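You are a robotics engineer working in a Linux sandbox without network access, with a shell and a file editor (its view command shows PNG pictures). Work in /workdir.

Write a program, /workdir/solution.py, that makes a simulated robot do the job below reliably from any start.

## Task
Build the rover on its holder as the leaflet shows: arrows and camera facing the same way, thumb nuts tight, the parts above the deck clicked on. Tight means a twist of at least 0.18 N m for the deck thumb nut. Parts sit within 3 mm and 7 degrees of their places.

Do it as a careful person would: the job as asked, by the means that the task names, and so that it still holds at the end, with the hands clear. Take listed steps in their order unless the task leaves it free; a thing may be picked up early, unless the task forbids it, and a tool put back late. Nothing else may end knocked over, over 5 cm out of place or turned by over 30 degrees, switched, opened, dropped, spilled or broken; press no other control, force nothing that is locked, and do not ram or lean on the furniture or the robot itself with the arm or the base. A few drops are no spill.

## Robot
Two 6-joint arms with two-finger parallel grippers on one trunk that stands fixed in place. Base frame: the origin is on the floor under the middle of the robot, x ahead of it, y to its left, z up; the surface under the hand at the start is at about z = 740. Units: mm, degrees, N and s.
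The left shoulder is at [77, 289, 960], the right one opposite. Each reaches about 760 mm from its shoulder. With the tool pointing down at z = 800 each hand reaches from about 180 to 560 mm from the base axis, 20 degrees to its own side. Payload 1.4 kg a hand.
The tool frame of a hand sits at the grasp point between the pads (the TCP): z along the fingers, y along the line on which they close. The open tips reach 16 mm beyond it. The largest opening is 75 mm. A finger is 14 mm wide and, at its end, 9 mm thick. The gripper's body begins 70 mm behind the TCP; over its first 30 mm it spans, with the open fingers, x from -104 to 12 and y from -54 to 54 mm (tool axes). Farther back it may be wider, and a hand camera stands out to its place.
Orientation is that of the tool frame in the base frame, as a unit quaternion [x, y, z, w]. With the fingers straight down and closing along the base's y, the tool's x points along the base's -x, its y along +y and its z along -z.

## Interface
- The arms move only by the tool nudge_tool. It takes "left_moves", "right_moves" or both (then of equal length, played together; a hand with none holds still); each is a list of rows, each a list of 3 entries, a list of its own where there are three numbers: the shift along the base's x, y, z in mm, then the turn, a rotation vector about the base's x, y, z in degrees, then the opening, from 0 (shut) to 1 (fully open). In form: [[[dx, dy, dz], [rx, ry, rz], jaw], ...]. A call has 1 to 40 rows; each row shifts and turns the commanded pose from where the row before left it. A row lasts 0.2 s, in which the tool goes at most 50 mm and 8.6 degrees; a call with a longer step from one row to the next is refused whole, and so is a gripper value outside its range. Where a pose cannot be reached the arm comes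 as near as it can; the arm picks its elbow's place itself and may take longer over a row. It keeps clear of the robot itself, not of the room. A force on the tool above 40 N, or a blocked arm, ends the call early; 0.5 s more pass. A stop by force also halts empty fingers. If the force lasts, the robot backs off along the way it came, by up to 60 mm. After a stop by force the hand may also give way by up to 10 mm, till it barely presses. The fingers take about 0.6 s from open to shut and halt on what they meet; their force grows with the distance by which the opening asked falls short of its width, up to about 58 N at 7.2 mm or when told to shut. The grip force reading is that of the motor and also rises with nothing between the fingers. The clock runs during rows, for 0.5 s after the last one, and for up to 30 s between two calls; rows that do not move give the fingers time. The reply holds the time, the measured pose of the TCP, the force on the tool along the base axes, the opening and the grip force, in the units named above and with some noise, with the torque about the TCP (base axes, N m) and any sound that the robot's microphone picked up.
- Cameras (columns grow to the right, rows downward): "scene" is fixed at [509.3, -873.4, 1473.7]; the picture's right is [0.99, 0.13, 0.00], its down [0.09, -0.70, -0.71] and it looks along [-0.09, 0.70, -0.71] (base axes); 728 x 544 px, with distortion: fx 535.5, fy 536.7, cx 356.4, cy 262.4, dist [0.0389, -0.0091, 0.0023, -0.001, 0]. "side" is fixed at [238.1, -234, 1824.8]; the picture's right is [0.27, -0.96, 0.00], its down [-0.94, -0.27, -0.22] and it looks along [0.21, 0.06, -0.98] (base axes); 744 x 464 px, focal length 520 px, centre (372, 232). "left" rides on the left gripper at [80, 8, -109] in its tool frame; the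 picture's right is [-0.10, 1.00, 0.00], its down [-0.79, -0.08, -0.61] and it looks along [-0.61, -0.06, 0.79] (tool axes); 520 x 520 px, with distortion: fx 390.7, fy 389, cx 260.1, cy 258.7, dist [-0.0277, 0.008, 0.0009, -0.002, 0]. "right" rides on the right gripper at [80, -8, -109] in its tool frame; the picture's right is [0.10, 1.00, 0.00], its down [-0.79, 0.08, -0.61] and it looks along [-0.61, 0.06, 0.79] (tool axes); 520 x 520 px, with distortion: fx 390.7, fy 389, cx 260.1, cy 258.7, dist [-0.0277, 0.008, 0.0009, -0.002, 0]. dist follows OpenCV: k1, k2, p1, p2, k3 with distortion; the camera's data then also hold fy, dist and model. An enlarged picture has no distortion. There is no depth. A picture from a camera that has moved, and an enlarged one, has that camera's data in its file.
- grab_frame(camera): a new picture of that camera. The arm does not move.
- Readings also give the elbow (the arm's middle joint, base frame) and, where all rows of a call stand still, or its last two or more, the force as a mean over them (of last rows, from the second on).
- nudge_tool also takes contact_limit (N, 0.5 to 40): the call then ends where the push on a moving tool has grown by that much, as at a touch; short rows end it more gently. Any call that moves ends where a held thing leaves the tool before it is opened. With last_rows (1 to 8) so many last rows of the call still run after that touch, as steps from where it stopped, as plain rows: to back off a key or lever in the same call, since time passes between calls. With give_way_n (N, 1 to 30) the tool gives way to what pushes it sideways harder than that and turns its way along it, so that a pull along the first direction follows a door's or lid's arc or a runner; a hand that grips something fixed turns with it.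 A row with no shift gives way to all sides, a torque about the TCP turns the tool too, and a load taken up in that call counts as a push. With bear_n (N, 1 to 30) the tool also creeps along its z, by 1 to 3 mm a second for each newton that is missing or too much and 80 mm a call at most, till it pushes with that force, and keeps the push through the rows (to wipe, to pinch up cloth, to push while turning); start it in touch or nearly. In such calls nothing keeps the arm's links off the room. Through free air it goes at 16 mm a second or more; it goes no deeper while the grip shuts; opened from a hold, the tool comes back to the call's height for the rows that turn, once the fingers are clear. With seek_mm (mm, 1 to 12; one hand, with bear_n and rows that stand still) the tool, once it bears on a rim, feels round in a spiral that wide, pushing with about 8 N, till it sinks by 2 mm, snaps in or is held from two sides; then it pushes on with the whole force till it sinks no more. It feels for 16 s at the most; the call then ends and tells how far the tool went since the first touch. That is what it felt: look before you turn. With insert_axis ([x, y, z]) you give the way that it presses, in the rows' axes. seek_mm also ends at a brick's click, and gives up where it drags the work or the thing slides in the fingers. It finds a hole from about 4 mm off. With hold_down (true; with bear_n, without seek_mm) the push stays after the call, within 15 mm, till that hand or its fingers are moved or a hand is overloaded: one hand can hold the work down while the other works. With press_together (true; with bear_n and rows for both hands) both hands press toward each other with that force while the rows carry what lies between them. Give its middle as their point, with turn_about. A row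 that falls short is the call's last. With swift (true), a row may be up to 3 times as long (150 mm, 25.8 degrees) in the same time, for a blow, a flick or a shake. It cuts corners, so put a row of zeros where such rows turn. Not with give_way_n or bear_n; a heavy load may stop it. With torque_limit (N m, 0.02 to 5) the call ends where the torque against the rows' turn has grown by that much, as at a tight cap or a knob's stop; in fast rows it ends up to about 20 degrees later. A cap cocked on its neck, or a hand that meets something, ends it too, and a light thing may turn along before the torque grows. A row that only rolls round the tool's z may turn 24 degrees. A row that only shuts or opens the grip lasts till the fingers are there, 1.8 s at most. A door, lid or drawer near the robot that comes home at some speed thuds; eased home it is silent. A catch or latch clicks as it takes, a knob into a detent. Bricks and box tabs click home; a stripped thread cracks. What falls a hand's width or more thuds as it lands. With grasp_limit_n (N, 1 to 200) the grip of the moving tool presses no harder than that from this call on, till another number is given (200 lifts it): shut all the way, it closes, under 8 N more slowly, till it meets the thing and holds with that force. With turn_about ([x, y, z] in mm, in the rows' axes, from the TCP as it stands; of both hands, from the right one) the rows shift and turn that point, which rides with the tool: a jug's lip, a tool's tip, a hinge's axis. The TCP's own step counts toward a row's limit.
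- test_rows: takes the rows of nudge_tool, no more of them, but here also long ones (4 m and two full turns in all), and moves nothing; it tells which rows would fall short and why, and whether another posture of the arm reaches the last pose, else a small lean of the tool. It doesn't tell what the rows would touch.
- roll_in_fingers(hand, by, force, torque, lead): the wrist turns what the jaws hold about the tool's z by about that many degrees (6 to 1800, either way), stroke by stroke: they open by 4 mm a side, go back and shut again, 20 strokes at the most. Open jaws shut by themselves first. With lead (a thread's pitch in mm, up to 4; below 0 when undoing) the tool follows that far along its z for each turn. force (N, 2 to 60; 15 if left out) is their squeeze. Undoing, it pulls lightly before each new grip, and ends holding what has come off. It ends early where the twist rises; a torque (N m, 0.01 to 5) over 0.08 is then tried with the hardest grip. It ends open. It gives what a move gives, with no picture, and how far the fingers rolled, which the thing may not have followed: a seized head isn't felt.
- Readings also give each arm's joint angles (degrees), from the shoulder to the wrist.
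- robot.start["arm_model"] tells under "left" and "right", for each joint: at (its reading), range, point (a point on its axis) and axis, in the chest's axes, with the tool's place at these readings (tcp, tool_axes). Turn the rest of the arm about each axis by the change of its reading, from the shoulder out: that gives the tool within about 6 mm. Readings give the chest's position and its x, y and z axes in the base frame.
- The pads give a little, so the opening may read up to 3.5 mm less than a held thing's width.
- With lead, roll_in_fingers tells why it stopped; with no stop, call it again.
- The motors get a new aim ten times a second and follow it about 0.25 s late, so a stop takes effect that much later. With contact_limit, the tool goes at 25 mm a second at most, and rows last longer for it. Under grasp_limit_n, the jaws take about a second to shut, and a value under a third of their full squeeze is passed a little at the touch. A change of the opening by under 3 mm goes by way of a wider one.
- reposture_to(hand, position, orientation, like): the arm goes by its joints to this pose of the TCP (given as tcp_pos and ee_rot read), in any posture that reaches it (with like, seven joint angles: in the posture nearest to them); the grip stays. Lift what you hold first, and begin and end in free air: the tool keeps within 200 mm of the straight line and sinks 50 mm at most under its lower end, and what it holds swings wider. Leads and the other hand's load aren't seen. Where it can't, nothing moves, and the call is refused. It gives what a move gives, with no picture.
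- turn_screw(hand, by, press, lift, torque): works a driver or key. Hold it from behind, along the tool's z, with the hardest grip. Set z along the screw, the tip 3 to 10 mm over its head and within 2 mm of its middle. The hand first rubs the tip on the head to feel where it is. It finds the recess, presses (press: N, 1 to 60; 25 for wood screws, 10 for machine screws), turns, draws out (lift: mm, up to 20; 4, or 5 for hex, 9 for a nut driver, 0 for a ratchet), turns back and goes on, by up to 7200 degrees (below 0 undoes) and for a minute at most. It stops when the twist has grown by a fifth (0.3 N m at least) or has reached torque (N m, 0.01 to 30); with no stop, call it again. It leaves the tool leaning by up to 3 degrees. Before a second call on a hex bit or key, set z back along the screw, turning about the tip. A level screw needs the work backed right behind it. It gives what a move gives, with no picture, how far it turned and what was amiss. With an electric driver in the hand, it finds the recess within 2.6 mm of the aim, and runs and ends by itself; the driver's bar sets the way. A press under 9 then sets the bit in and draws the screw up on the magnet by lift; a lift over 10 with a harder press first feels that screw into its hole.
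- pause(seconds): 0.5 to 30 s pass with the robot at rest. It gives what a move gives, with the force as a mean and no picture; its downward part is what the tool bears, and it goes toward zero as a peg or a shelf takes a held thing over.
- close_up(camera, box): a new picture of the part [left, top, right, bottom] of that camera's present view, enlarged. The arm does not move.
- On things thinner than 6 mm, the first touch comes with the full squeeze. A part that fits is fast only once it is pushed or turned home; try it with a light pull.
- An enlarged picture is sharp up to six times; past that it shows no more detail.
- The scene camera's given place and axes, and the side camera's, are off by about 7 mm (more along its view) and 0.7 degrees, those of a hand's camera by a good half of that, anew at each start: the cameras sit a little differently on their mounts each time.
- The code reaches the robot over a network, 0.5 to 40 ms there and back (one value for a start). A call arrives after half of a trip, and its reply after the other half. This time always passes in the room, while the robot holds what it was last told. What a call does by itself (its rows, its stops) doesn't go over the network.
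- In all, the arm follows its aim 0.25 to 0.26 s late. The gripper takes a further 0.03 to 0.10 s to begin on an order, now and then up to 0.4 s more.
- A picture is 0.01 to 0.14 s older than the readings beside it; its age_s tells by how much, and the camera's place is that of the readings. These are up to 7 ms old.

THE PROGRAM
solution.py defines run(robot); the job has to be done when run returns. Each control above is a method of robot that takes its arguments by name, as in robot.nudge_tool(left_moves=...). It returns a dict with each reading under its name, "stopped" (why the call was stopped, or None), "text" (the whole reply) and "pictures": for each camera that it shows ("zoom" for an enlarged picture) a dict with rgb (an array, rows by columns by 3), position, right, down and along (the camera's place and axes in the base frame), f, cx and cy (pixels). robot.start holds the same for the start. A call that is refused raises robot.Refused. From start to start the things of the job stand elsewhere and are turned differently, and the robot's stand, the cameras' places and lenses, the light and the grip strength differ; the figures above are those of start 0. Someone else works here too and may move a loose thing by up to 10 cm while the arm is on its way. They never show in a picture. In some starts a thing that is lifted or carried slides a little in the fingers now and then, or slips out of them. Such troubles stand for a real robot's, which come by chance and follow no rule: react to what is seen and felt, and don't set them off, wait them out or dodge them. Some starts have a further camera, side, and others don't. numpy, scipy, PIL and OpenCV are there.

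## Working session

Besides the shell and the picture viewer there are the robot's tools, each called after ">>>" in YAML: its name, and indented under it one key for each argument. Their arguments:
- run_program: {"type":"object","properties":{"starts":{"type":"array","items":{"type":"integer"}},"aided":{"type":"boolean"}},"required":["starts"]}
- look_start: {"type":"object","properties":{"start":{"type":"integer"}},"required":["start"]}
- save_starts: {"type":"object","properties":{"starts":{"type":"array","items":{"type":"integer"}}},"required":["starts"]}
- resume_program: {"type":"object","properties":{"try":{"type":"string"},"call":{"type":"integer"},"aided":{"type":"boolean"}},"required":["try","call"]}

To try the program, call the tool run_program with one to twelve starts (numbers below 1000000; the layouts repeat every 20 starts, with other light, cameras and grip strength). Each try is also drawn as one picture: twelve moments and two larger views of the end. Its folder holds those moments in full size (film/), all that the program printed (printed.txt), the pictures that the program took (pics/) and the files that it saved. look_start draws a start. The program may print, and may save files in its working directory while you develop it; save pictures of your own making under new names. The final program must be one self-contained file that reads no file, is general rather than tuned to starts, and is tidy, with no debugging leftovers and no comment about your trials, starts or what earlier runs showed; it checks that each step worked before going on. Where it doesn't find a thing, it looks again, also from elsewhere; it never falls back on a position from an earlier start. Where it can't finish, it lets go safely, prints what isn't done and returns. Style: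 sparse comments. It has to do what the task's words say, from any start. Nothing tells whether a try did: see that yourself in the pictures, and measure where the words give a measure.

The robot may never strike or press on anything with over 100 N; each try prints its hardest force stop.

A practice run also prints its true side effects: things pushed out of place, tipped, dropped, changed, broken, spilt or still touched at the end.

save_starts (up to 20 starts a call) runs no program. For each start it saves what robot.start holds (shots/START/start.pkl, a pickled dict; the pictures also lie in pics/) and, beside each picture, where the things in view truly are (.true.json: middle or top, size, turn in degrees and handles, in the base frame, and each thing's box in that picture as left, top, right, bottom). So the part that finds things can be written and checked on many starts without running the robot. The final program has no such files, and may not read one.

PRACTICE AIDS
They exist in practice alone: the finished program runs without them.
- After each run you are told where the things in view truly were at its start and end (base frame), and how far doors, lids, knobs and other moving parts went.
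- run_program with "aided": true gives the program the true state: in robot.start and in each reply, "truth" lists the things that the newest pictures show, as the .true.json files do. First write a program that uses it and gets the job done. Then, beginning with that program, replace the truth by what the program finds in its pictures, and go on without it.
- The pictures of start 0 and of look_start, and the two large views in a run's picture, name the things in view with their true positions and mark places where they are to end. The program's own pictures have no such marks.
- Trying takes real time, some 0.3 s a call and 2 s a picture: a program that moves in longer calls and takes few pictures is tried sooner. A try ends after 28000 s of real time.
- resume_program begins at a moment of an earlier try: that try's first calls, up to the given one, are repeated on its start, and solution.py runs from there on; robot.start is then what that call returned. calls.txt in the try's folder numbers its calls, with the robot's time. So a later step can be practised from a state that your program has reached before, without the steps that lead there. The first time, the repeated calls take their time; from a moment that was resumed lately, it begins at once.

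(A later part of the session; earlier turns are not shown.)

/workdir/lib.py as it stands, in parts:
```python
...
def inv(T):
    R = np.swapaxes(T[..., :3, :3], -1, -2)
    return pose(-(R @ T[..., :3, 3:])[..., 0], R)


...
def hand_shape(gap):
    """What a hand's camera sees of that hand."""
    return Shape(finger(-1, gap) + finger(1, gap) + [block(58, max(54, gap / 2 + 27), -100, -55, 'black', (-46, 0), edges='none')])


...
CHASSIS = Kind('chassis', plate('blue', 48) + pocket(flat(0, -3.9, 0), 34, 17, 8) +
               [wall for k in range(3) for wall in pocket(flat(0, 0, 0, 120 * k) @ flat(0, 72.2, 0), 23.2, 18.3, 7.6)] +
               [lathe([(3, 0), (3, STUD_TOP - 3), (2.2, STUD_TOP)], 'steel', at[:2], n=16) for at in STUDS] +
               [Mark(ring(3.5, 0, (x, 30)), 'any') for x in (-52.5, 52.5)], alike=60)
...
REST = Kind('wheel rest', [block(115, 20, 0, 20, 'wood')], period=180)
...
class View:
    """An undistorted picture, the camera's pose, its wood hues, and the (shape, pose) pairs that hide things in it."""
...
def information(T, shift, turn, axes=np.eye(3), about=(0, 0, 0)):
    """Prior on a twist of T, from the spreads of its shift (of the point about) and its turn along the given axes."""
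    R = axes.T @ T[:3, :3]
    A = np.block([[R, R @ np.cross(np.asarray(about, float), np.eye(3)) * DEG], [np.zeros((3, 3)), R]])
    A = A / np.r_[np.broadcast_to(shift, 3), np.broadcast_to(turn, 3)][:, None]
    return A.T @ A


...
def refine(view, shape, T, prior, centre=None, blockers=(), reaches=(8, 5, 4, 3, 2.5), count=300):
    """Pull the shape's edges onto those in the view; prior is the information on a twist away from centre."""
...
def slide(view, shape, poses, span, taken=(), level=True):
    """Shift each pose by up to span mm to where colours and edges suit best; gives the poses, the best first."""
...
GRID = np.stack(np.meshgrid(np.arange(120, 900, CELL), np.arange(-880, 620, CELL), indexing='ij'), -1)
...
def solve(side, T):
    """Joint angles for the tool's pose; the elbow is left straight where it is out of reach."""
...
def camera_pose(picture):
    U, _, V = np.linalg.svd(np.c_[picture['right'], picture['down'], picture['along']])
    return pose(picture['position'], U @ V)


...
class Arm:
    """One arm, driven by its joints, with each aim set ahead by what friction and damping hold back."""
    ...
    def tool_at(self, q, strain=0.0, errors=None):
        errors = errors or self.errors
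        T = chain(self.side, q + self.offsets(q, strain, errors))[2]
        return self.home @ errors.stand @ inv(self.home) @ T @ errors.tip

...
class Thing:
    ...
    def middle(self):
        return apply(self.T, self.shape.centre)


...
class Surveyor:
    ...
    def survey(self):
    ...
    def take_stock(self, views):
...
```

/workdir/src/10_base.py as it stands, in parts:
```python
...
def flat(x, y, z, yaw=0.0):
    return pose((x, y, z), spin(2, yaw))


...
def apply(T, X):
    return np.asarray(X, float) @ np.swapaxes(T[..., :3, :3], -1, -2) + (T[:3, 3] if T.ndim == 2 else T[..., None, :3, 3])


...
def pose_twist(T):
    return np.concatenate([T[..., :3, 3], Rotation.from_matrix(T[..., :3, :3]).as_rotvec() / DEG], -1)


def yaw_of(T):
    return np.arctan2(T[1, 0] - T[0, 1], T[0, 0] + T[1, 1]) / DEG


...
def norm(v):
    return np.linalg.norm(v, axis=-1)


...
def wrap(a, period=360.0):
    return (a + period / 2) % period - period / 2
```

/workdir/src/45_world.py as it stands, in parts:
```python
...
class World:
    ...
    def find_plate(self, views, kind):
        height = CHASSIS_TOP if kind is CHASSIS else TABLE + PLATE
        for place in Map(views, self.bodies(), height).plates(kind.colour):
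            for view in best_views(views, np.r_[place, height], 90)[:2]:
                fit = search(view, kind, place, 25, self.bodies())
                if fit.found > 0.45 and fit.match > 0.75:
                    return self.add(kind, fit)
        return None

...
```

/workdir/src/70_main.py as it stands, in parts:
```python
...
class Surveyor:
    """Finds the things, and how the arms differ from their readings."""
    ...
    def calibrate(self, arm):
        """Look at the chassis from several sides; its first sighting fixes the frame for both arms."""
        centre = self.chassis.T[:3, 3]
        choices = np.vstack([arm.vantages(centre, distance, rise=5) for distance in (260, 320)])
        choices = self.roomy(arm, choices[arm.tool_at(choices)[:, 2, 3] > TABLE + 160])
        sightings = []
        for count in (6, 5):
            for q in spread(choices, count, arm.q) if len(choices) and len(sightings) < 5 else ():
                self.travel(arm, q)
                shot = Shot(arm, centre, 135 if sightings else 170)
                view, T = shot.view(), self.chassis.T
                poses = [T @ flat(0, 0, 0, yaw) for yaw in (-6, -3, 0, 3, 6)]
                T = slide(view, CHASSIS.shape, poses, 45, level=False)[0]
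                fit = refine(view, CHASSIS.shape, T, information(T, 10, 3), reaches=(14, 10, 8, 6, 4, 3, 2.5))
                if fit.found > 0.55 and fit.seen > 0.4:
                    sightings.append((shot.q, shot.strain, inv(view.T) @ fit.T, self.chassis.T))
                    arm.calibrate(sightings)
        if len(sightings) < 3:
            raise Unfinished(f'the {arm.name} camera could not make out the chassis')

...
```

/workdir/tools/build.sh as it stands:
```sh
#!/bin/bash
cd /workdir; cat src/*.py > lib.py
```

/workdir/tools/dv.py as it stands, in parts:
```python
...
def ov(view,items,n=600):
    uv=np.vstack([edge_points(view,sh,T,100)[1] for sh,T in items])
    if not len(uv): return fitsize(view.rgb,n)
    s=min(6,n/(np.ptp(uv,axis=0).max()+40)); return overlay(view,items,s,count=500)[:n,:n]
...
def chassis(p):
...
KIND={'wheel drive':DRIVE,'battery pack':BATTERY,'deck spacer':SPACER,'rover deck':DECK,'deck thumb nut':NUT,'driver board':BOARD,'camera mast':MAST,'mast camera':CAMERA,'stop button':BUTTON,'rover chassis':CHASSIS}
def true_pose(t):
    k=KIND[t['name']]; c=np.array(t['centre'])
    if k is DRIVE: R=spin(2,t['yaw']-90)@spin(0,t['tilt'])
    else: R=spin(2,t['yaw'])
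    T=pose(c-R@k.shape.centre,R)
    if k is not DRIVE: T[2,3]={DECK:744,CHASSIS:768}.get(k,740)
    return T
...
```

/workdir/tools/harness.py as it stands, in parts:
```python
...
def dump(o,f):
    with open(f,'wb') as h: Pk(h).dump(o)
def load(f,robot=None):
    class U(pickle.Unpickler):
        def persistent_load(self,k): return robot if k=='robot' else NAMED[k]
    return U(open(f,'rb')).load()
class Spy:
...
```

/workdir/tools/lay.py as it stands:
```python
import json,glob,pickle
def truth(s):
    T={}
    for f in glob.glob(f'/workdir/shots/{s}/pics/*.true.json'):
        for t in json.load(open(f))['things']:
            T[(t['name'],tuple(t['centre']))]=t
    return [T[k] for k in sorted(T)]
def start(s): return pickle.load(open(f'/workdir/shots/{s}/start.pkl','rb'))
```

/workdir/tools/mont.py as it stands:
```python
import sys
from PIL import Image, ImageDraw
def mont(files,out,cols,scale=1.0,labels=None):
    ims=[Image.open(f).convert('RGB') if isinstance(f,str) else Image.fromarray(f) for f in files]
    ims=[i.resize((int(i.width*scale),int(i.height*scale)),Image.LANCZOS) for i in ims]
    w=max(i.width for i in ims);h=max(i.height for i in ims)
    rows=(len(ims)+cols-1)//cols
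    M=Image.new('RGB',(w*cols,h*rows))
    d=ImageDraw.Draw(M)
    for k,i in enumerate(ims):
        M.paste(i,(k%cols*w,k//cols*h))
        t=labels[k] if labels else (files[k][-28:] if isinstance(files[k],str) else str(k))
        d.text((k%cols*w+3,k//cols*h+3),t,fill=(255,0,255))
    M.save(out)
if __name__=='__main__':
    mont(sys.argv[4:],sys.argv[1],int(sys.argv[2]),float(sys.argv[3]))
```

>>> run_program:
  starts: [2]

```text
start 2: the program ran to its end; ended at 146 s after 74 calls; force stops 0; side effects: none; picture: runs/016_start2/film.png
truly, at the start (base frame, mm): wheel drive middle [512.0, 142.0, 762.0], turned 122.0 degrees; wheel drive middle [671.0, 217.0, 762.0], turned 17.0 degrees; wheel drive middle [528.0, 253.0, 762.0], turned 96.0 degrees; battery pack middle [415.0, 70.0, 752.0], turned -79.0 degrees; deck spacer middle [413.0, 224.0, 760.0], turned 170.0 degrees; deck spacer middle [515.0, 325.0, 760.0], turned 53.0 degrees; deck spacer middle [429.0, 315.0, 760.0], turned -57.0 degrees; rover deck middle [433.0, -439.0, 754.0], turned -21.0 degrees; deck thumb nut middle [360.0, -21.0, 747.0], turned -150.0 degrees; deck thumb nut middle [349.0, 43.0, 747.0], turned 104.0 degrees; deck thumb nut middle [510.0, 18.0, 747.0], turned 11.0 degrees; driver board middle [600.0, -33.0, 749.0], turned -153.0 degrees; camera mast middle [727.0, -415.0, 787.0], turned -103.0 degrees; mast camera middle [658.0, -315.0, 763.0], turned 120.0 degrees; stop button middle [648.0, -427.0, 755.0], turned -54.0 degrees; rover chassis middle [450.0, -130.0, 793.0], turned -90.0 degrees
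truly, at the end (base frame, mm): wheel drive middle [512.0, 142.0, 762.0], turned 122.0 degrees; wheel drive middle [671.0, 217.0, 762.0], turned 17.0 degrees; wheel drive middle [528.0, 253.0, 762.0], turned 96.0 degrees; battery pack middle [415.0, 70.0, 752.0], turned -79.0 degrees; deck spacer middle [413.0, 224.0, 760.0], turned 170.0 degrees; deck spacer middle [515.0, 325.0, 760.0], turned 53.0 degrees; deck spacer middle [429.0, 315.0, 760.0], turned -57.0 degrees; rover deck middle [433.0, -439.0, 754.0], turned -21.0 degrees; deck thumb nut middle [360.0, -21.0, 747.0], turned -150.0 degrees; deck thumb nut middle [349.0, 43.0, 747.0], turned 104.0 degrees; deck thumb nut middle [510.0, 18.0, 747.0], turned 11.0 degrees; driver board middle [600.0, -33.0, 749.0], turned -153.0 degrees; camera mast middle [727.0, -415.0, 787.0], turned -103.0 degrees; mast camera middle [658.0, -315.0, 763.0], turned 120.0 degrees; stop button middle [648.0, -427.0, 755.0], turned -54.0 degrees; rover chassis middle [450.0, -130.0, 793.0], turned -90.0 degrees
74 145.6 23 [(3, np.float64(0.3)), (7, np.float64(1.1))]
```

```bash
cd /workdir && cat runs/016_start2/calls.txt | sed -n '1,6p;50,74p' | cut -c1-150; ls runs/016_start2/pics | head -80 | tr '\n' ' '; ./py tools/mont.py v/a.png 6 0.5 $(ls runs/016_start2/pics/*zoom*.png | tail -22)
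```

```text
1 3.2 s nudge_tool
2 4.6 s nudge_tool
3 7.8 s nudge_tool
4 7.8 s close_up
5 10.0 s nudge_tool
6 10.0 s close_up
50 90.9 s nudge_tool
51 91.0 s close_up
52 96.7 s nudge_tool
53 100.8 s nudge_tool
54 100.9 s close_up
55 103.9 s nudge_tool
56 103.9 s close_up
57 107.8 s nudge_tool
58 107.9 s close_up
59 111.6 s nudge_tool
60 111.7 s close_up
61 119.2 s nudge_tool
62 119.2 s close_up
63 122.0 s nudge_tool
64 122.0 s close_up
65 124.4 s nudge_tool
66 124.5 s close_up
67 129.2 s nudge_tool
68 129.2 s close_up
69 133.2 s nudge_tool
70 133.2 s close_up
71 138.5 s nudge_tool
72 138.6 s close_up
73 145.6 s nudge_tool
74 145.7 s close_up
000_left.json 000_left.png 000_right.json 000_right.png 000_scene.json 000_scene.png 000_side.json 000_side.png 005_zoom.json 005_zoom.png 007_zoom.json 007_zoom.png 009_zoom.json 009_zoom.png 012_zoom.json 012_zoom.png 014_zoom.json 014_zoom.png 017_zoom.json 017_zoom.png 021_zoom.json 021_zoom.png 023_zoom.json 023_zoom.png 026_zoom.json 026_zoom.png 028_zoom.json 028_zoom.png 031_zoom.json 031_zoom.png 033_zoom.json 033_zoom.png 035_zoom.json 035_zoom.png 038_zoom.json 038_zoom.png 040_zoom.json 040_zoom.png 043_zoom.json 043_zoom.png 045_zoom.json 045_zoom.png 048_zoom.json 048_zoom.png 050_zoom.json 050_zoom.png 053_zoom.json 053_zoom.png 055_zoom.json 055_zoom.png 058_zoom.json 058_zoom.png 060_zoom.json 060_zoom.png 063_zoom.json 063_zoom.png 067_zoom.json 067_zoom.png 070_zoom.json 070_zoom.png 072_zoom.json 072_zoom.png 075_zoom.json 075_zoom.png 078_zoom.json 078_zoom.png 080_zoom.json 080_zoom.png 082_zoom.json 082_zoom.png 085_zoom.json 085_zoom.png 087_zoom.json 087_zoom.png 090_zoom.json 090_zoom.png 092_zoom.json 092_zoom.png 
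```

View /workdir/v/a.png

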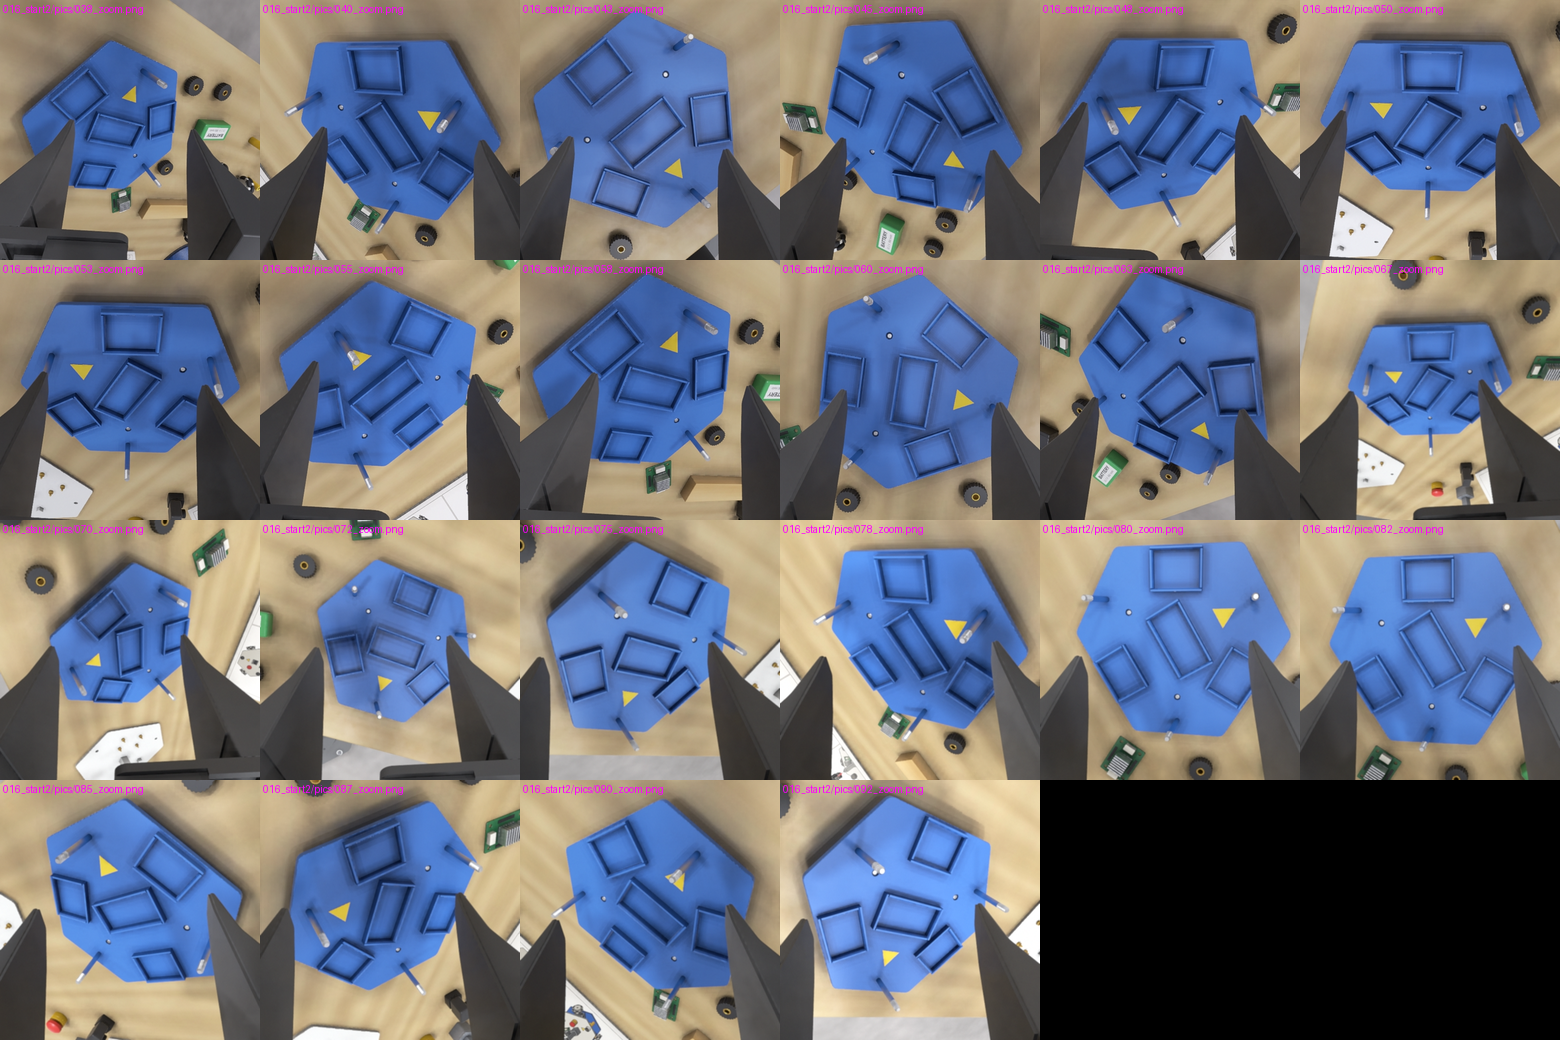

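```bash
cd /workdir && cat > /tmp/t.py <<'E'
from harness import *
from dv import ov,mont
import glob
b,V,n=load('runs/016_start2/survey.pkl')
F=sorted(glob.glob('runs/016_start2/pics/*zoom.json'))[-22:]; ims=[]
print(b.chassis.T[:3,3],yaw_of(b.chassis.T))
for i,f in enumerate(F):
    p=json.load(open(f)); p['rgb']=cv2.imread(f[:-4]+'png')[...,::-1].copy(); a=b.arms[i<11]
    tool=a.tool_at(solve(a.side,camera_pose(p)@inv(a.mount))); v=View(p,tool@a.camera,a.wood,[(hand_shape(75),tool)])
    T0=b.chassis.T; T=slide(v,CHASSIS.shape,[T0@flat(0,0,0,y) for y in(-6,-3,0,3,6)],45,level=False)[0]
    fit=refine(v,CHASSIS.shape,T,information(T,10,3),reaches=(14,10,8,6,4,3,2.5)); f2=refine(v,CHASSIS.shape,T0,information(T,10,3))
    print(i,pose_twist(inv(T0)@T).round(1),pose_twist(inv(T0)@fit.T).round(1),np.array([fit.found,fit.match,fit.seen,f2.found]))
    if i in(0,12,15): ims.append(ov(v,[(CHASSIS.shape,fit.T)],520))
mont(ims,'v/a.png',3)
E
./py /tmp/t.py
```

```text
[ 439.22 -112.4   768.  ] -89.45878487271261
0 [ 0.4 -2.1 -1.4  0.   0.   0. ] [-1.5 -1.  -0.8 -0.1  0.2  0.2] [0.6  0.98 0.9  0.6 ]
1 [-1.9  0.7  1.3  0.   0.   0. ] [-0.8  0.9  1.9  0.2  0.1  0. ] [0.52 0.97 0.97 0.52]
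2 [ 1.5  1.8 -0.6  0.   0.   0. ] [ 1.8  0.7 -0.4 -0.1 -0.  -0.2] [0.6  0.99 0.96 0.6 ]
3 [0. 0. 0. 0. 0. 0.] [ 0.5  0.1 -0.6  0.4  0.6 -0.3] [0.51 0.97 0.96 0.52]
4 [-0.5 -2.5 -2.3  0.   0.   0. ] [-1.2 -1.8 -0.4 -0.3  0.3  0.2] [0.54 0.97 0.93 0.54]
5 [-1.5 -0.9 -1.8  0.   0.   0. ] [ 0.1 -1.  -0.4 -0.1 -0.2  0.1] [0.63 0.98 0.93 0.63]
6 [-1.5 -0.9 -1.8  0.   0.   0. ] [-0.8 -0.3 -0.1 -0.   0.1  0.1] [0.62 0.98 0.93 0.62]
7 [0. 0. 0. 0. 0. 0.] [ 0.9  0.6  0.5  0.   0.1 -0. ] [0.6  0.97 0.92 0.59]
8 [0. 0. 0. 0. 0. 0.] [ 0.7  0.  -0.3 -0.2  0.1 -0.1] [0.58 0.97 0.9  0.58]
9 [0. 0. 0. 0. 0. 0.] [-0.1 -0.9 -0.3  0.  -0.3  0.3] [0.61 0.99 0.92 0.62]
10 [0. 0. 0. 0. 0. 0.] [ 0.5 -0.   0.6  0.3  0.1 -0.2] [0.53 0.97 0.97 0.54]
11 [0. 0. 0. 0. 0. 0.] [-1.   1.8 -0.3  0.2  0.1  0.4] [0.54 0.98 0.94 0.54]
12 [0. 0. 0. 0. 0. 0.] [0.2 0.1 1.  0.3 0.1 0.1] [0.53 0.98 0.97 0.53]
13 [0. 0. 0. 0. 0. 0.] [-0.3 -0.6 -0.8 -0.1  0.2 -0. ] [0.57 0.99 0.94 0.58]
14 [0. 0. 0. 0. 0. 0.] [-0.7  0.1  0.4  0.3 -0.2  0.1] [0.47 0.98 0.98 0.48]
15 [0. 0. 0. 0. 0. 0.] [-0.8 -0.4  0.8 -0.2  0.1  0.2] [0.48 0.97 0.97 0.48]
16 [-1.2 -2.1 -0.4  0.   0.   0. ] [-0.2 -0.8 -0.8 -0.2  0.  -0.1] [0.66 0.99 0.98 0.66]
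17 [-1.2 -2.1 -0.4  0.   0.   0. ] [ 0.3 -1.2 -0.7 -0.1  0.  -0.2] [0.61 0.99 0.98 0.61]
18 [-1.7  3.   0.5  0.   0.   0. ] [-1.4  2.8  0.9  0.3 -0.1  0.3] [0.53 0.98 0.92 0.53]
19 [0. 0. 0. 0. 0. 0.] [0.2 0.8 1.1 0.1 0.  0.2] [0.49 0.98 0.98 0.5 ]
20 [-3.5  0.1  0.3  0.   0.   0. ] [-2.5  1.3  0.6 -0.2  0.1  0.5] [0.55 0.97 0.96 0.54]
21 [-2.4  1.2 -2.4  0.   0.   0. ] [-1.7  1.  -0.5  0.1 -0.1  0.3] [0.46 0.98 0.98 0.5 ]
```

View /workdir/v/a.png

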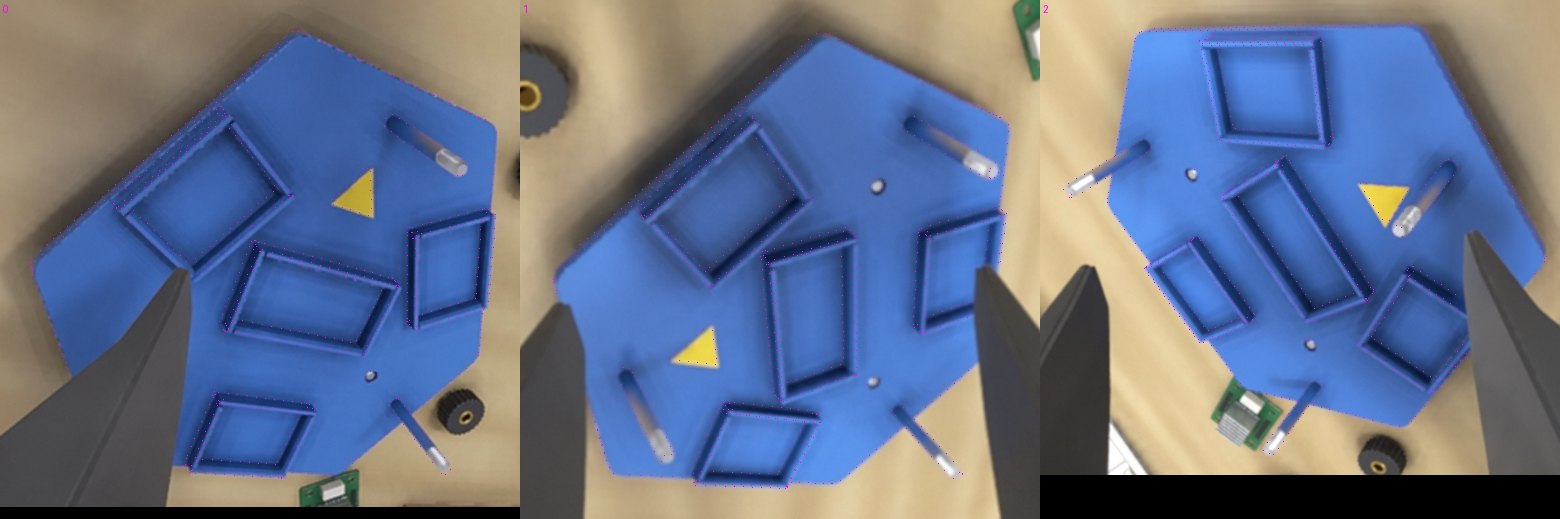

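```bash
cd /workdir && sed -i 's/if fit.found > 0.55 and fit.seen > 0.4:/if fit.found > 0.38 and fit.seen > 0.4:/' src/70_main.py && sed -i 's/if fit.found > 0.45 and fit.match > 0.75:/if fit.found > 0.4 and fit.match > 0.75:/' src/45_world.py && tools/build.sh && cat > solution.py <<'E'
import sys; sys.path[:0]=['/workdir','/workdir/tools']
from harness import *
def run(robot):
    spy=Spy(robot); b=Surveyor(spy); keep=[]
    def stock(self,views): keep.append([(dict(rgb=v.rgb,f=v.f[0],fy=v.f[1],cx=v.c[0]+.5,cy=v.c[1]+.5),v.T,v.wood,v.blockers[0][1]) for v in views]); dump((b,keep[0],spy.n),'survey.pkl')
    Surveyor.take_stock=stock
    cal=Arm.calibrate
    def c(self,S): r=cal(self,S); self.res=r; return r
    Arm.calibrate=c
    b.survey(); print(spy.n,[(len(a.res),float(np.abs(a.res).max().round(1))) for a in b.arms])
E
```

```text
(no output)
```

>>> run_program:
  starts: [0,1,3,4,6,7,10,14,18]

```text
start 0: the program ran to its end; ended at 117 s after 54 calls; force stops 0; side effects: none; picture: runs/017_start0/film.png
truly, at the start (base frame, mm): wheel drive middle [602.0, -36.0, 762.0], turned 57.0 degrees; wheel drive middle [769.0, 126.0, 762.0], turned 153.0 degrees; wheel drive middle [491.0, 265.0, 762.0], turned -90.0 degrees; battery pack middle [438.0, 43.0, 752.0], turned 3.0 degrees; deck spacer middle [351.0, 230.0, 760.0], turned -176.0 degrees; deck spacer middle [403.0, 236.0, 760.0], turned -6.0 degrees; deck spacer middle [315.0, -41.0, 760.0], turned -93.0 degrees; rover deck middle [420.0, -382.0, 754.0], turned -90.0 degrees; deck thumb nut middle [424.0, 120.0, 747.0], turned -153.0 degrees; deck thumb nut middle [628.0, 153.0, 747.0], turned -157.0 degrees; deck thumb nut middle [356.0, 163.0, 747.0], turned 174.0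 degrees; driver board middle [381.0, -216.0, 749.0], turned -120.0 degrees; camera mast middle [581.0, -304.0, 787.0], turned 101.0 degrees; mast camera middle [601.0, -439.0, 763.0], turned 86.0 degrees; stop button middle [536.0, -547.0, 755.0], turned -112.0 degrees; rover chassis middle [450.0, -130.0, 793.0], turned -90.0 degrees
truly, at the end (base frame, mm): wheel drive middle [602.0, -36.0, 762.0], turned 57.0 degrees; wheel drive middle [769.0, 126.0, 762.0], turned 153.0 degrees; wheel drive middle [491.0, 265.0, 762.0], turned -90.0 degrees; battery pack middle [438.0, 43.0, 752.0], turned 3.0 degrees; deck spacer middle [351.0, 230.0, 760.0], turned -176.0 degrees; deck spacer middle [403.0, 236.0, 760.0], turned -6.0 degrees; deck spacer middle [315.0, -41.0, 760.0], turned -93.0 degrees; rover deck middle [420.0, -382.0, 754.0], turned -90.0 degrees; deck thumb nut middle [424.0, 120.0, 747.0], turned -153.0 degrees; deck thumb nut middle [628.0, 153.0, 747.0], turned -157.0 degrees; deck thumb nut middle [356.0, 163.0, 747.0], turned 174.0 degrees; driver board middle [381.0, -216.0, 749.0], turned -120.0 degrees; camera mast middle [581.0, -304.0, 787.0], turned 101.0 degrees; mast camera middle [601.0, -439.0, 763.0], turned 86.0 degrees; stop button middle [536.0, -547.0, 755.0], turned -112.0 degrees; rover chassis middle [450.0, -130.0, 793.0], turned -90.0 degrees
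54 [(6, 1.0), (6, 0.9)]

start 1: the program ran to its end; ended at 108 s after 54 calls; force stops 0; side effects: none; picture: runs/017_start1/film.png
truly, at the start (base frame, mm): wheel drive middle [471.0, 313.0, 762.0], turned 142.0 degrees; wheel drive middle [505.0, 175.0, 762.0], turned -18.0 degrees; wheel drive middle [625.0, 325.0, 762.0], turned 27.0 degrees; battery pack middle [402.0, 150.0, 752.0], turned -96.0 degrees; deck spacer middle [381.0, 301.0, 760.0], turned 57.0 degrees; deck spacer middle [321.0, -143.0, 760.0], turned 103.0 degrees; deck spacer middle [456.0, 93.0, 760.0], turned -100.0 degrees; rover deck middle [425.0, -425.0, 754.0], turned -84.0 degrees; deck thumb nut middle [512.0, 20.0, 747.0], turned -69.0 degrees; deck thumb nut middle [339.0, 24.0, 747.0], turned -2.0 degrees; deck thumb nut middle [697.0, -167.0, 747.0], turned -17.0 degrees; driver board middle [614.0, -277.0, 749.0], turned 63.0 degrees; camera mast middle [605.0, -375.0, 787.0], turned -7.0 degrees; mast camera middle [726.0, -422.0, 763.0], turned -168.0 degrees; stop button middle [532.0, -590.0, 755.0], turned 27.0 degrees; rover chassis middle [450.0, -130.0, 793.0], turned -90.0 degrees
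truly, at the end (base frame, mm): wheel drive middle [471.0, 313.0, 762.0], turned 142.0 degrees; wheel drive middle [505.0, 175.0, 762.0], turned -18.0 degrees; wheel drive middle [625.0, 325.0, 762.0], turned 27.0 degrees; battery pack middle [402.0, 150.0, 752.0], turned -96.0 degrees; deck spacer middle [381.0, 301.0, 760.0], turned 57.0 degrees; deck spacer middle [321.0, -143.0, 760.0], turned 103.0 degrees; deck spacer middle [456.0, 93.0, 760.0], turned -100.0 degrees; rover deck middle [425.0, -425.0, 754.0], turned -84.0 degrees; deck thumb nut middle [512.0, 20.0, 747.0], turned -69.0 degrees; deck thumb nut middle [339.0, 24.0, 747.0], turned -2.0 degrees; deck thumb nut middle [697.0, -167.0, 747.0], turned -17.0 degrees; driver board middle [614.0, -277.0, 749.0], turned 63.0 degrees; camera mast middle [605.0, -375.0, 787.0], turned -7.0 degrees; mast camera middle [726.0, -422.0, 763.0], turned -168.0 degrees; stop button middle [532.0, -590.0, 755.0], turned 27.0 degrees; rover chassis middle [450.0, -130.0, 793.0], turned -90.0 degrees
54 [(6, 0.9), (6, 1.5)]

start 3: the program ran to its end; ended at 107 s after 54 calls; force stops 0; side effects: none; picture: runs/017_start3/film.png
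truly, at the start (base frame, mm): wheel drive middle [545.0, 186.0, 766.0], turned 142.0 degrees; wheel drive middle [478.0, 14.0, 762.0], turned -6.0 degrees; wheel drive middle [589.0, -274.0, 762.0], turned 166.0 degrees; battery pack middle [311.0, -84.0, 752.0], turned -180.0 degrees; deck spacer middle [275.0, -10.0, 760.0], turned 62.0 degrees; deck spacer middle [690.0, 64.0, 760.0], turned 51.0 degrees; deck spacer middle [356.0, 36.0, 760.0], turned 67.0 degrees; rover deck middle [386.0, -483.0, 754.0], turned -87.0 degrees; deck thumb nut middle [346.0, 127.0, 747.0], turned -115.0 degrees; deck thumb nut middle [277.0, 151.0, 747.0], turned 131.0 degrees; deck thumb nut middle [522.0, 266.0, 747.0], turned 4.0 degrees; driver board middle [567.0, -363.0, 749.0], turned -127.0 degrees; camera mast middle [541.0, -556.0, 787.0], turned 178.0 degrees; mast camera middle [486.0, -717.0, 763.0], turned 138.0 degrees; stop button middle [735.0, -569.0, 755.0], turned -7.0 degrees; servo driver box middle [394.0, 690.0, 748.0], turned -15.0 degrees
truly, at the end (base frame, mm): wheel drive middle [545.0, 186.0, 766.0], turned 142.0 degrees; wheel drive middle [478.0, 14.0, 762.0], turned -6.0 degrees; wheel drive middle [589.0, -274.0, 762.0], turned 166.0 degrees; battery pack middle [311.0, -84.0, 752.0], turned -180.0 degrees; deck spacer middle [275.0, -10.0, 760.0], turned 62.0 degrees; deck spacer middle [690.0, 64.0, 760.0], turned 51.0 degrees; deck spacer middle [356.0, 36.0, 760.0], turned 67.0 degrees; rover deck middle [386.0, -483.0, 754.0], turned -87.0 degrees; deck thumb nut middle [346.0, 127.0, 747.0], turned -115.0 degrees; deck thumb nut middle [277.0, 151.0, 747.0], turned 131.0 degrees; deck thumb nut middle [522.0, 266.0, 747.0], turned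 4.0 degrees; driver board middle [567.0, -363.0, 749.0], turned -127.0 degrees; camera mast middle [541.0, -556.0, 787.0], turned 178.0 degrees; mast camera middle [486.0, -717.0, 763.0], turned 138.0 degrees; stop button middle [735.0, -569.0, 755.0], turned -7.0 degrees; rover chassis middle [400.0, -230.0, 793.0], turned -90.0 degrees
54 [(6, 2.2), (6, 1.8)]

start 4: the program ran to its end; ended at 110 s after 54 calls; force stops 0; side effects: none; picture: runs/017_start4/film.png
truly, at the start (base frame, mm): wheel drive middle [538.0, 275.0, 762.0], turned -37.0 degrees; wheel drive middle [532.0, -119.0, 762.0], turned -58.0 degrees; wheel drive middle [714.0, 57.0, 772.0], turned 137.0 degrees; battery pack middle [668.0, 164.0, 752.0], turned -123.0 degrees; deck spacer middle [704.0, 219.0, 760.0], turned 9.0 degrees; deck spacer middle [594.0, 85.0, 760.0], turned -161.0 degrees; deck spacer middle [440.0, 199.0, 760.0], turned 72.0 degrees; rover deck middle [258.0, -172.0, 754.0], turned -135.0 degrees; deck thumb nut middle [630.0, 215.0, 747.0], turned -68.0 degrees; deck thumb nut middle [365.0, 147.0, 747.0], turned 98.0 degrees; deck thumb nut middle [702.0, 300.0, 747.0], turned 41.0 degrees; driver board middle [215.0, -429.0, 749.0], turned -104.0 degrees; camera mast middle [426.0, -447.0, 787.0], turned -69.0 degrees; mast camera middle [337.0, -385.0, 763.0], turned -55.0 degrees; stop button middle [436.0, -225.0, 755.0], turned -57.0 degrees; rover chassis middle [438.0, 14.0, 793.0], turned -135.0 degrees
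truly, at the end (base frame, mm): wheel drive middle [538.0, 275.0, 762.0], turned -37.0 degrees; wheel drive middle [532.0, -119.0, 762.0], turned -58.0 degrees; wheel drive middle [714.0, 57.0, 772.0], turned 137.0 degrees; battery pack middle [668.0, 164.0, 752.0], turned -123.0 degrees; deck spacer middle [704.0, 219.0, 760.0], turned 9.0 degrees; deck spacer middle [594.0, 85.0, 760.0], turned -161.0 degrees; deck spacer middle [440.0, 199.0, 760.0], turned 72.0 degrees; rover deck middle [258.0, -172.0, 754.0], turned -135.0 degrees; deck thumb nut middle [630.0, 215.0, 747.0], turned -68.0 degrees; deck thumb nut middle [365.0, 147.0, 747.0], turned 98.0 degrees; deck thumb nut middle [702.0, 300.0, 747.0], turned 41.0 degrees; driver board middle [215.0, -429.0, 749.0], turned -104.0 degrees; camera mast middle [426.0, -447.0, 787.0], turned -69.0 degrees; mast camera middle [337.0, -385.0, 763.0], turned -55.0 degrees; stop button middle [436.0, -225.0, 755.0], turned -57.0 degrees; rover chassis middle [438.0, 14.0, 793.0], turned -135.0 degrees
54 [(6, 1.4), (6, 1.4)]

start 6: the program ran to its end; ended at 108 s after 54 calls; force stops 0; side effects: none; picture: runs/017_start6/film.png
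truly, at the start (base frame, mm): wheel drive middle [569.0, 314.0, 762.0], turned -75.0 degrees; wheel drive middle [540.0, 115.0, 765.0], turned 104.0 degrees; wheel drive middle [643.0, -48.0, 762.0], turned -171.0 degrees; battery pack middle [422.0, 293.0, 752.0], turned 64.0 degrees; deck spacer middle [371.0, 96.0, 760.0], turned -118.0 degrees; deck spacer middle [399.0, 223.0, 760.0], turned -133.0 degrees; deck spacer middle [332.0, -4.0, 760.0], turned 5.0 degrees; rover deck middle [442.0, -445.0, 754.0], turned -99.0 degrees; deck thumb nut middle [339.0, -146.0, 747.0], turned -81.0 degrees; deck thumb nut middle [387.0, 145.0, 747.0], turned 136.0 degrees; deck thumb nut middle [383.0, -66.0, 747.0], turned 126.0 degrees; driver board middle [599.0, -180.0, 749.0], turned -41.0 degrees; camera mast middle [672.0, -187.0, 787.0], turned 90.0 degrees; mast camera middle [603.0, -492.0, 763.0], turned -147.0 degrees; stop button middle [612.0, -369.0, 755.0], turned 171.0 degrees; wheel rest middle [595.0, 93.0, 750.0], turned -87.0 degrees
truly, at the end (base frame, mm): wheel drive middle [569.0, 314.0, 762.0], turned -75.0 degrees; wheel drive middle [540.0, 115.0, 765.0], turned 104.0 degrees; wheel drive middle [643.0, -48.0, 762.0], turned -171.0 degrees; battery pack middle [422.0, 293.0, 752.0], turned 64.0 degrees; deck spacer middle [371.0, 96.0, 760.0], turned -118.0 degrees; deck spacer middle [399.0, 223.0, 760.0], turned -133.0 degrees; deck spacer middle [332.0, -4.0, 760.0], turned 5.0 degrees; rover deck middle [442.0, -445.0, 754.0], turned -99.0 degrees; deck thumb nut middle [339.0, -146.0, 747.0], turned -81.0 degrees; deck thumb nut middle [387.0, 145.0, 747.0], turned 136.0 degrees; deck thumb nut middle [383.0, -66.0, 747.0], turned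 126.0 degrees; driver board middle [599.0, -180.0, 749.0], turned -41.0 degrees; camera mast middle [672.0, -187.0, 787.0], turned 90.0 degrees; mast camera middle [603.0, -492.0, 763.0], turned -147.0 degrees; stop button middle [612.0, -369.0, 755.0], turned 171.0 degrees; rover chassis middle [450.0, -180.0, 793.0], turned -90.0 degrees
54 [(6, 1.1), (6, 1.3)]

start 7: the program ran to its end; ended at 106 s after 54 calls; force stops 0; side effects: none; picture: runs/017_start7/film.png
truly, at the start (base frame, mm): wheel drive middle [638.0, 328.0, 762.0], turned -131.0 degrees; wheel drive middle [504.0, 151.0, 762.0], turned 146.0 degrees; wheel drive middle [759.0, 128.0, 762.0], turned -91.0 degrees; battery pack middle [452.0, 40.0, 752.0], turned -24.0 degrees; deck spacer middle [419.0, 320.0, 760.0], turned -102.0 degrees; deck spacer middle [354.0, 275.0, 760.0], turned -46.0 degrees; deck spacer middle [408.0, 150.0, 760.0], turned 97.0 degrees; rover deck middle [406.0, -397.0, 754.0], turned -88.0 degrees; deck thumb nut middle [533.0, 21.0, 747.0], turned -48.0 degrees; deck thumb nut middle [353.0, 179.0, 747.0], turned -105.0 degrees; deck thumb nut middle [527.0, 278.0, 747.0], turned 174.0 degrees; driver board middle [580.0, -331.0, 749.0], turned -83.0 degrees; camera mast middle [485.0, -591.0, 787.0], turned -149.0 degrees; mast camera middle [649.0, -63.0, 763.0], turned -116.0 degrees; stop button middle [641.0, -479.0, 755.0], turned -33.0 degrees; rover chassis middle [450.0, -130.0, 793.0], turned -90.0 degrees
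truly, at the end (base frame, mm): wheel drive middle [638.0, 328.0, 762.0], turned -131.0 degrees; wheel drive middle [504.0, 151.0, 762.0], turned 146.0 degrees; wheel drive middle [759.0, 128.0, 762.0], turned -91.0 degrees; battery pack middle [452.0, 40.0, 752.0], turned -24.0 degrees; deck spacer middle [419.0, 320.0, 760.0], turned -102.0 degrees; deck spacer middle [354.0, 275.0, 760.0], turned -46.0 degrees; deck spacer middle [408.0, 150.0, 760.0], turned 97.0 degrees; rover deck middle [406.0, -397.0, 754.0], turned -88.0 degrees; deck thumb nut middle [533.0, 21.0, 747.0], turned -48.0 degrees; deck thumb nut middle [353.0, 179.0, 747.0], turned -105.0 degrees; deck thumb nut middle [527.0, 278.0, 747.0], turned 174.0 degrees; driver board middle [580.0, -331.0, 749.0], turned -83.0 degrees; camera mast middle [485.0, -591.0, 787.0], turned -149.0 degrees; mast camera middle [649.0, -63.0, 763.0], turned -116.0 degrees; stop button middle [641.0, -479.0, 755.0], turned -33.0 degrees; rover chassis middle [450.0, -130.0, 793.0], turned -90.0 degrees
54 [(6, 1.1), (6, 1.3)]

start 10: the program ran to its end; ended at 109 s after 54 calls; force stops 0; side effects: none; picture: runs/017_start10/film.png
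truly, at the start (base frame, mm): wheel drive middle [593.0, 375.0, 762.0], turned 14.0 degrees; wheel drive middle [516.0, 73.0, 762.0], turned 57.0 degrees; wheel drive middle [529.0, 222.0, 762.0], turned 13.0 degrees; battery pack middle [338.0, 35.0, 752.0], turned 90.0 degrees; deck spacer middle [327.0, -196.0, 760.0], turned 89.0 degrees; deck spacer middle [404.0, 239.0, 760.0], turned 121.0 degrees; deck spacer middle [443.0, 77.0, 760.0], turned 107.0 degrees; rover deck middle [477.0, -408.0, 754.0], turned 85.0 degrees; deck thumb nut middle [462.0, 284.0, 747.0], turned -24.0 degrees; deck thumb nut middle [570.0, 294.0, 747.0], turned -8.0 degrees; deck thumb nut middle [778.0, 145.0, 747.0], turned 16.0 degrees; driver board middle [619.0, -215.0, 749.0], turned -161.0 degrees; camera mast middle [753.0, -494.0, 787.0], turned 145.0 degrees; mast camera middle [490.0, -620.0, 763.0], turned 41.0 degrees; stop button middle [660.0, -398.0, 755.0], turned 32.0 degrees; rover chassis middle [450.0, -130.0, 793.0], turned -90.0 degrees
truly, at the end (base frame, mm): wheel drive middle [593.0, 375.0, 762.0], turned 14.0 degrees; wheel drive middle [516.0, 73.0, 762.0], turned 57.0 degrees; wheel drive middle [529.0, 222.0, 762.0], turned 13.0 degrees; battery pack middle [338.0, 35.0, 752.0], turned 90.0 degrees; deck spacer middle [327.0, -196.0, 760.0], turned 89.0 degrees; deck spacer middle [404.0, 239.0, 760.0], turned 121.0 degrees; deck spacer middle [443.0, 77.0, 760.0], turned 107.0 degrees; rover deck middle [477.0, -408.0, 754.0], turned 85.0 degrees; deck thumb nut middle [462.0, 284.0, 747.0], turned -24.0 degrees; deck thumb nut middle [570.0, 294.0, 747.0], turned -8.0 degrees; deck thumb nut middle [778.0, 145.0, 747.0], turned 16.0 degrees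; driver board middle [619.0, -215.0, 749.0], turned -161.0 degrees; camera mast middle [753.0, -494.0, 787.0], turned 145.0 degrees; mast camera middle [490.0, -620.0, 763.0], turned 41.0 degrees; stop button middle [660.0, -398.0, 755.0], turned 32.0 degrees; rover chassis middle [450.0, -130.0, 793.0], turned -90.0 degrees
54 [(6, 0.7), (6, 2.1)]

start 14: the program ran to its end; ended at 110 s after 54 calls; force stops 0; side effects: none; picture: runs/017_start14/film.png
truly, at the start (base frame, mm): wheel drive middle [622.0, 230.0, 765.0], turned -68.0 degrees; wheel drive middle [551.0, 131.0, 772.0], turned 179.0 degrees; wheel drive middle [618.0, -59.0, 762.0], turned 2.0 degrees; battery pack middle [349.0, 206.0, 752.0], turned 33.0 degrees; deck spacer middle [635.0, 46.0, 760.0], turned -120.0 degrees; deck spacer middle [506.0, 240.0, 760.0], turned -114.0 degrees; deck spacer middle [396.0, 86.0, 760.0], turned 15.0 degrees; rover deck middle [396.0, -436.0, 754.0], turned -91.0 degrees; deck thumb nut middle [467.0, 32.0, 747.0], turned -16.0 degrees; deck thumb nut middle [375.0, 11.0, 747.0], turned 115.0 degrees; deck thumb nut middle [293.0, -109.0, 747.0], turned 1.0 degrees; driver board middle [542.0, -276.0, 749.0], turned -103.0 degrees; camera mast middle [652.0, -582.0, 787.0], turned -19.0 degrees; mast camera middle [680.0, -492.0, 763.0], turned 41.0 degrees; stop button middle [566.0, -531.0, 755.0], turned -59.0 degrees; servo driver box middle [394.0, 740.0, 748.0], turned -15.0 degrees
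truly, at the end (base frame, mm): wheel drive middle [622.0, 230.0, 765.0], turned -68.0 degrees; wheel drive middle [551.0, 131.0, 772.0], turned 179.0 degrees; wheel drive middle [618.0, -59.0, 762.0], turned 2.0 degrees; battery pack middle [349.0, 206.0, 752.0], turned 33.0 degrees; deck spacer middle [635.0, 46.0, 760.0], turned -120.0 degrees; deck spacer middle [506.0, 240.0, 760.0], turned -114.0 degrees; deck spacer middle [396.0, 86.0, 760.0], turned 15.0 degrees; rover deck middle [396.0, -436.0, 754.0], turned -91.0 degrees; deck thumb nut middle [467.0, 32.0, 747.0], turned -16.0 degrees; deck thumb nut middle [375.0, 11.0, 747.0], turned 115.0 degrees; deck thumb nut middle [293.0, -109.0, 747.0], turned 1.0 degrees; driver board middle [542.0, -276.0, 749.0], turned -103.0 degrees; camera mast middle [652.0, -582.0, 787.0], turned -19.0 degrees; mast camera middle [680.0, -492.0, 763.0], turned 41.0 degrees; stop button middle [566.0, -531.0, 755.0], turned -59.0 degrees; rover chassis middle [400.0, -180.0, 793.0], turned -90.0 degrees
54 [(6, 0.8), (6, 1.4)]

start 18: the program ran to its end; ended at 111 s after 54 calls; force stops 0; side effects: none; picture: runs/017_start18/film.png
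truly, at the start (base frame, mm): wheel drive middle [533.0, 293.0, 762.0], turned 21.0 degrees; wheel drive middle [562.0, 49.0, 772.0], turned 177.0 degrees; wheel drive middle [570.0, -261.0, 762.0], turned 89.0 degrees; battery pack middle [371.0, 29.0, 752.0], turned 65.0 degrees; deck spacer middle [465.0, 45.0, 760.0], turned -40.0 degrees; deck spacer middle [454.0, 92.0, 760.0], turned -28.0 degrees; deck spacer middle [723.0, 108.0, 760.0], turned 67.0 degrees; rover deck middle [365.0, -514.0, 754.0], turned 91.0 degrees; deck thumb nut middle [370.0, 198.0, 747.0], turned 118.0 degrees; deck thumb nut middle [308.0, 150.0, 747.0], turned 64.0 degrees; deck thumb nut middle [357.0, -61.0, 747.0], turned 135.0 degrees; driver board middle [310.0, -220.0, 749.0], turned -77.0 degrees; camera mast middle [555.0, -178.0, 787.0], turned -19.0 degrees; mast camera middle [620.0, -356.0, 763.0], turned -32.0 degrees; stop button middle [593.0, -528.0, 755.0], turned 161.0 degrees; rover chassis middle [400.0, -180.0, 793.0], turned -90.0 degrees
truly, at the end (base frame, mm): wheel drive middle [533.0, 293.0, 762.0], turned 21.0 degrees; wheel drive middle [562.0, 49.0, 772.0], turned 177.0 degrees; wheel drive middle [570.0, -261.0, 762.0], turned 89.0 degrees; battery pack middle [371.0, 29.0, 752.0], turned 65.0 degrees; deck spacer middle [465.0, 45.0, 760.0], turned -40.0 degrees; deck spacer middle [454.0, 92.0, 760.0], turned -28.0 degrees; deck spacer middle [723.0, 108.0, 760.0], turned 67.0 degrees; rover deck middle [365.0, -514.0, 754.0], turned 91.0 degrees; deck thumb nut middle [370.0, 198.0, 747.0], turned 118.0 degrees; deck thumb nut middle [308.0, 150.0, 747.0], turned 64.0 degrees; deck thumb nut middle [357.0, -61.0, 747.0], turned 135.0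 degrees; driver board middle [310.0, -220.0, 749.0], turned -77.0 degrees; camera mast middle [555.0, -178.0, 787.0], turned -19.0 degrees; mast camera middle [620.0, -356.0, 763.0], turned -32.0 degrees; stop button middle [593.0, -528.0, 755.0], turned 161.0 degrees; rover chassis middle [400.0, -180.0, 793.0], turned -90.0 degrees
54 [(6, 1.0), (6, 1.4)]
```

```bash
cd /workdir
cat > dev/stock.py <<'E'
from harness import *
from dv import ov,mont,KIND,true_pose
from lay import truth
CH={3:(400,-230,-90),4:(438,14,-135),6:(450,-180,-90),8:(450,-230,-90),14:(400,-180,-90),15:(400,-180,-90),18:(400,-180,-90)}
def frame(s,b):
    c=CH.get(s%20,(450,-130,-90)); return b.chassis.T@inv(flat(c[0],c[1],768,c[2])@flat(0,4,0))
def draw(b,n=1):
    im=np.zeros(GRID.shape[:2]+(3,),'u1'); w=b.world; im[w.open_table>0]=(190,160,110); im[w.fixtures]=(90,90,90); im=cv2.resize(im,None,fx=1.5,fy=1.5,interpolation=0)
    P=lambda X:((X[...,:2]-GRID[0,0])/2)[...,::-1].round().astype('i4')
    col=dict(blue=(40,80,220),white=(255,255,255),black=(0,0,0),green=(0,160,0),yellow=(255,230,0),red=(255,0,0),grey=(130,130,130),steel=(200,200,220),wood=(255,130,0))
    for t in sorted(w.things,key=lambda t:t.middle[2]):
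        for so in t.shape.solids: cv2.fillConvexPoly(im,cv2.convexHull(P(apply(t.T,so.points))),col[so.colour])
    for d in w.doubts: cv2.circle(im,P(d[0]).tolist(),6,(255,0,255),1)
    return im[::-1,::-1].copy()
if __name__=='__main__':
    ims=[]
    for s in map(int,sys.argv[1:]):
        b,V,n=load(f'runs/017_start{s}/survey.pkl'); V=[View(p,T,w,[(hand_shape(75),tool)]) for p,T,w,tool in V]; t0=time.time()
        b.take_stock(V); dump(b,f'/tmp/w{s}.pkl'); F=frame(s,b); left=[t for t in truth(s) if t['name'] in KIND and 'chassis' not in t['name']]; out=[]; errs=[]
        for th in b.world.things:
            k=th.kind; c=apply(inv(F),th.middle)
            if k in(CHASSIS,REST): continue
            t=[t for t in left if KIND[t['name']] is k and norm(c-t['centre'])<18]
            if t:
                left.remove(t[0]); e=pose_twist(inv(true_pose(t[0]))@inv(F)@th.T); a=abs(wrap(e[5],k.period)) if k.period else 0; errs.append(norm(c-t[0]['centre']))
                if a>5 or norm(e[3:5])>6 and k.period or th.trust<.5: out.append(f'{k.name} err {e.round().tolist()} {th.trust:.2f}')
            else: out.append(f'FALSE {k.name} {c.round()} {th.trust:.2f}')
        print(s,round(time.time()-t0),np.round([np.median(errs),max(errs)],1),out,'MISSED',[(t['name'],t['centre']) for t in left],'doubts',len(b.world.doubts)); ims.append(draw(b))
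    mont(ims,f'v/a{sys.argv[1]}.png',2)
E
./py dev/stock.py 0 1 3 4 6 & (sleep 1; ./py dev/stock.py 7 10 14 18); wait; ./py tools/mont.py v/a.png 1 0.8 v/a0.png v/a7.png
```

```text
7 24 [4.3 9.8] [] MISSED [] doubts 11
10 22 [3.8 8.2] [] MISSED [('deck thumb nut', [778.0, 145.0, 747.0])] doubts 10
14 26 [4.6 7.8] ['wheel drive err [0.0, 1.0, 11.0, -22.0, -32.0, 6.0] 0.73'] MISSED [] doubts 9
18 26 [ 3.8 12.3] [] MISSED [] doubts 8
0 21 [ 4.7 10.3] [] MISSED [] doubts 12
1 24 [ 5.7 15.4] ['driver board err [0.0, -3.0, -1.0, -0.0, 0.0, -1.0] 0.50'] MISSED [] doubts 13
3 25 [ 4.4 10.4] ['wheel drive err [-9.0, -4.0, 3.0, -29.0, 30.0, -8.0] 0.81'] MISSED [('stop button', [735.0, -569.0, 755.0])] doubts 13
4 21 [3.7 7. ] ['driver board err [1.0, -2.0, -1.0, -0.0, -0.0, -180.0] 0.46', 'FALSE camera [588. 459. 763.] 0.56'] MISSED [] doubts 14
6 24 [4.  9.7] ['wheel drive err [5.0, 2.0, 11.0, -18.0, -31.0, 5.0] 0.76', 'FALSE camera [ 678. -178.  763.] 0.46'] MISSED [('deck thumb nut', [339.0, -146.0, 747.0])] doubts 14
```

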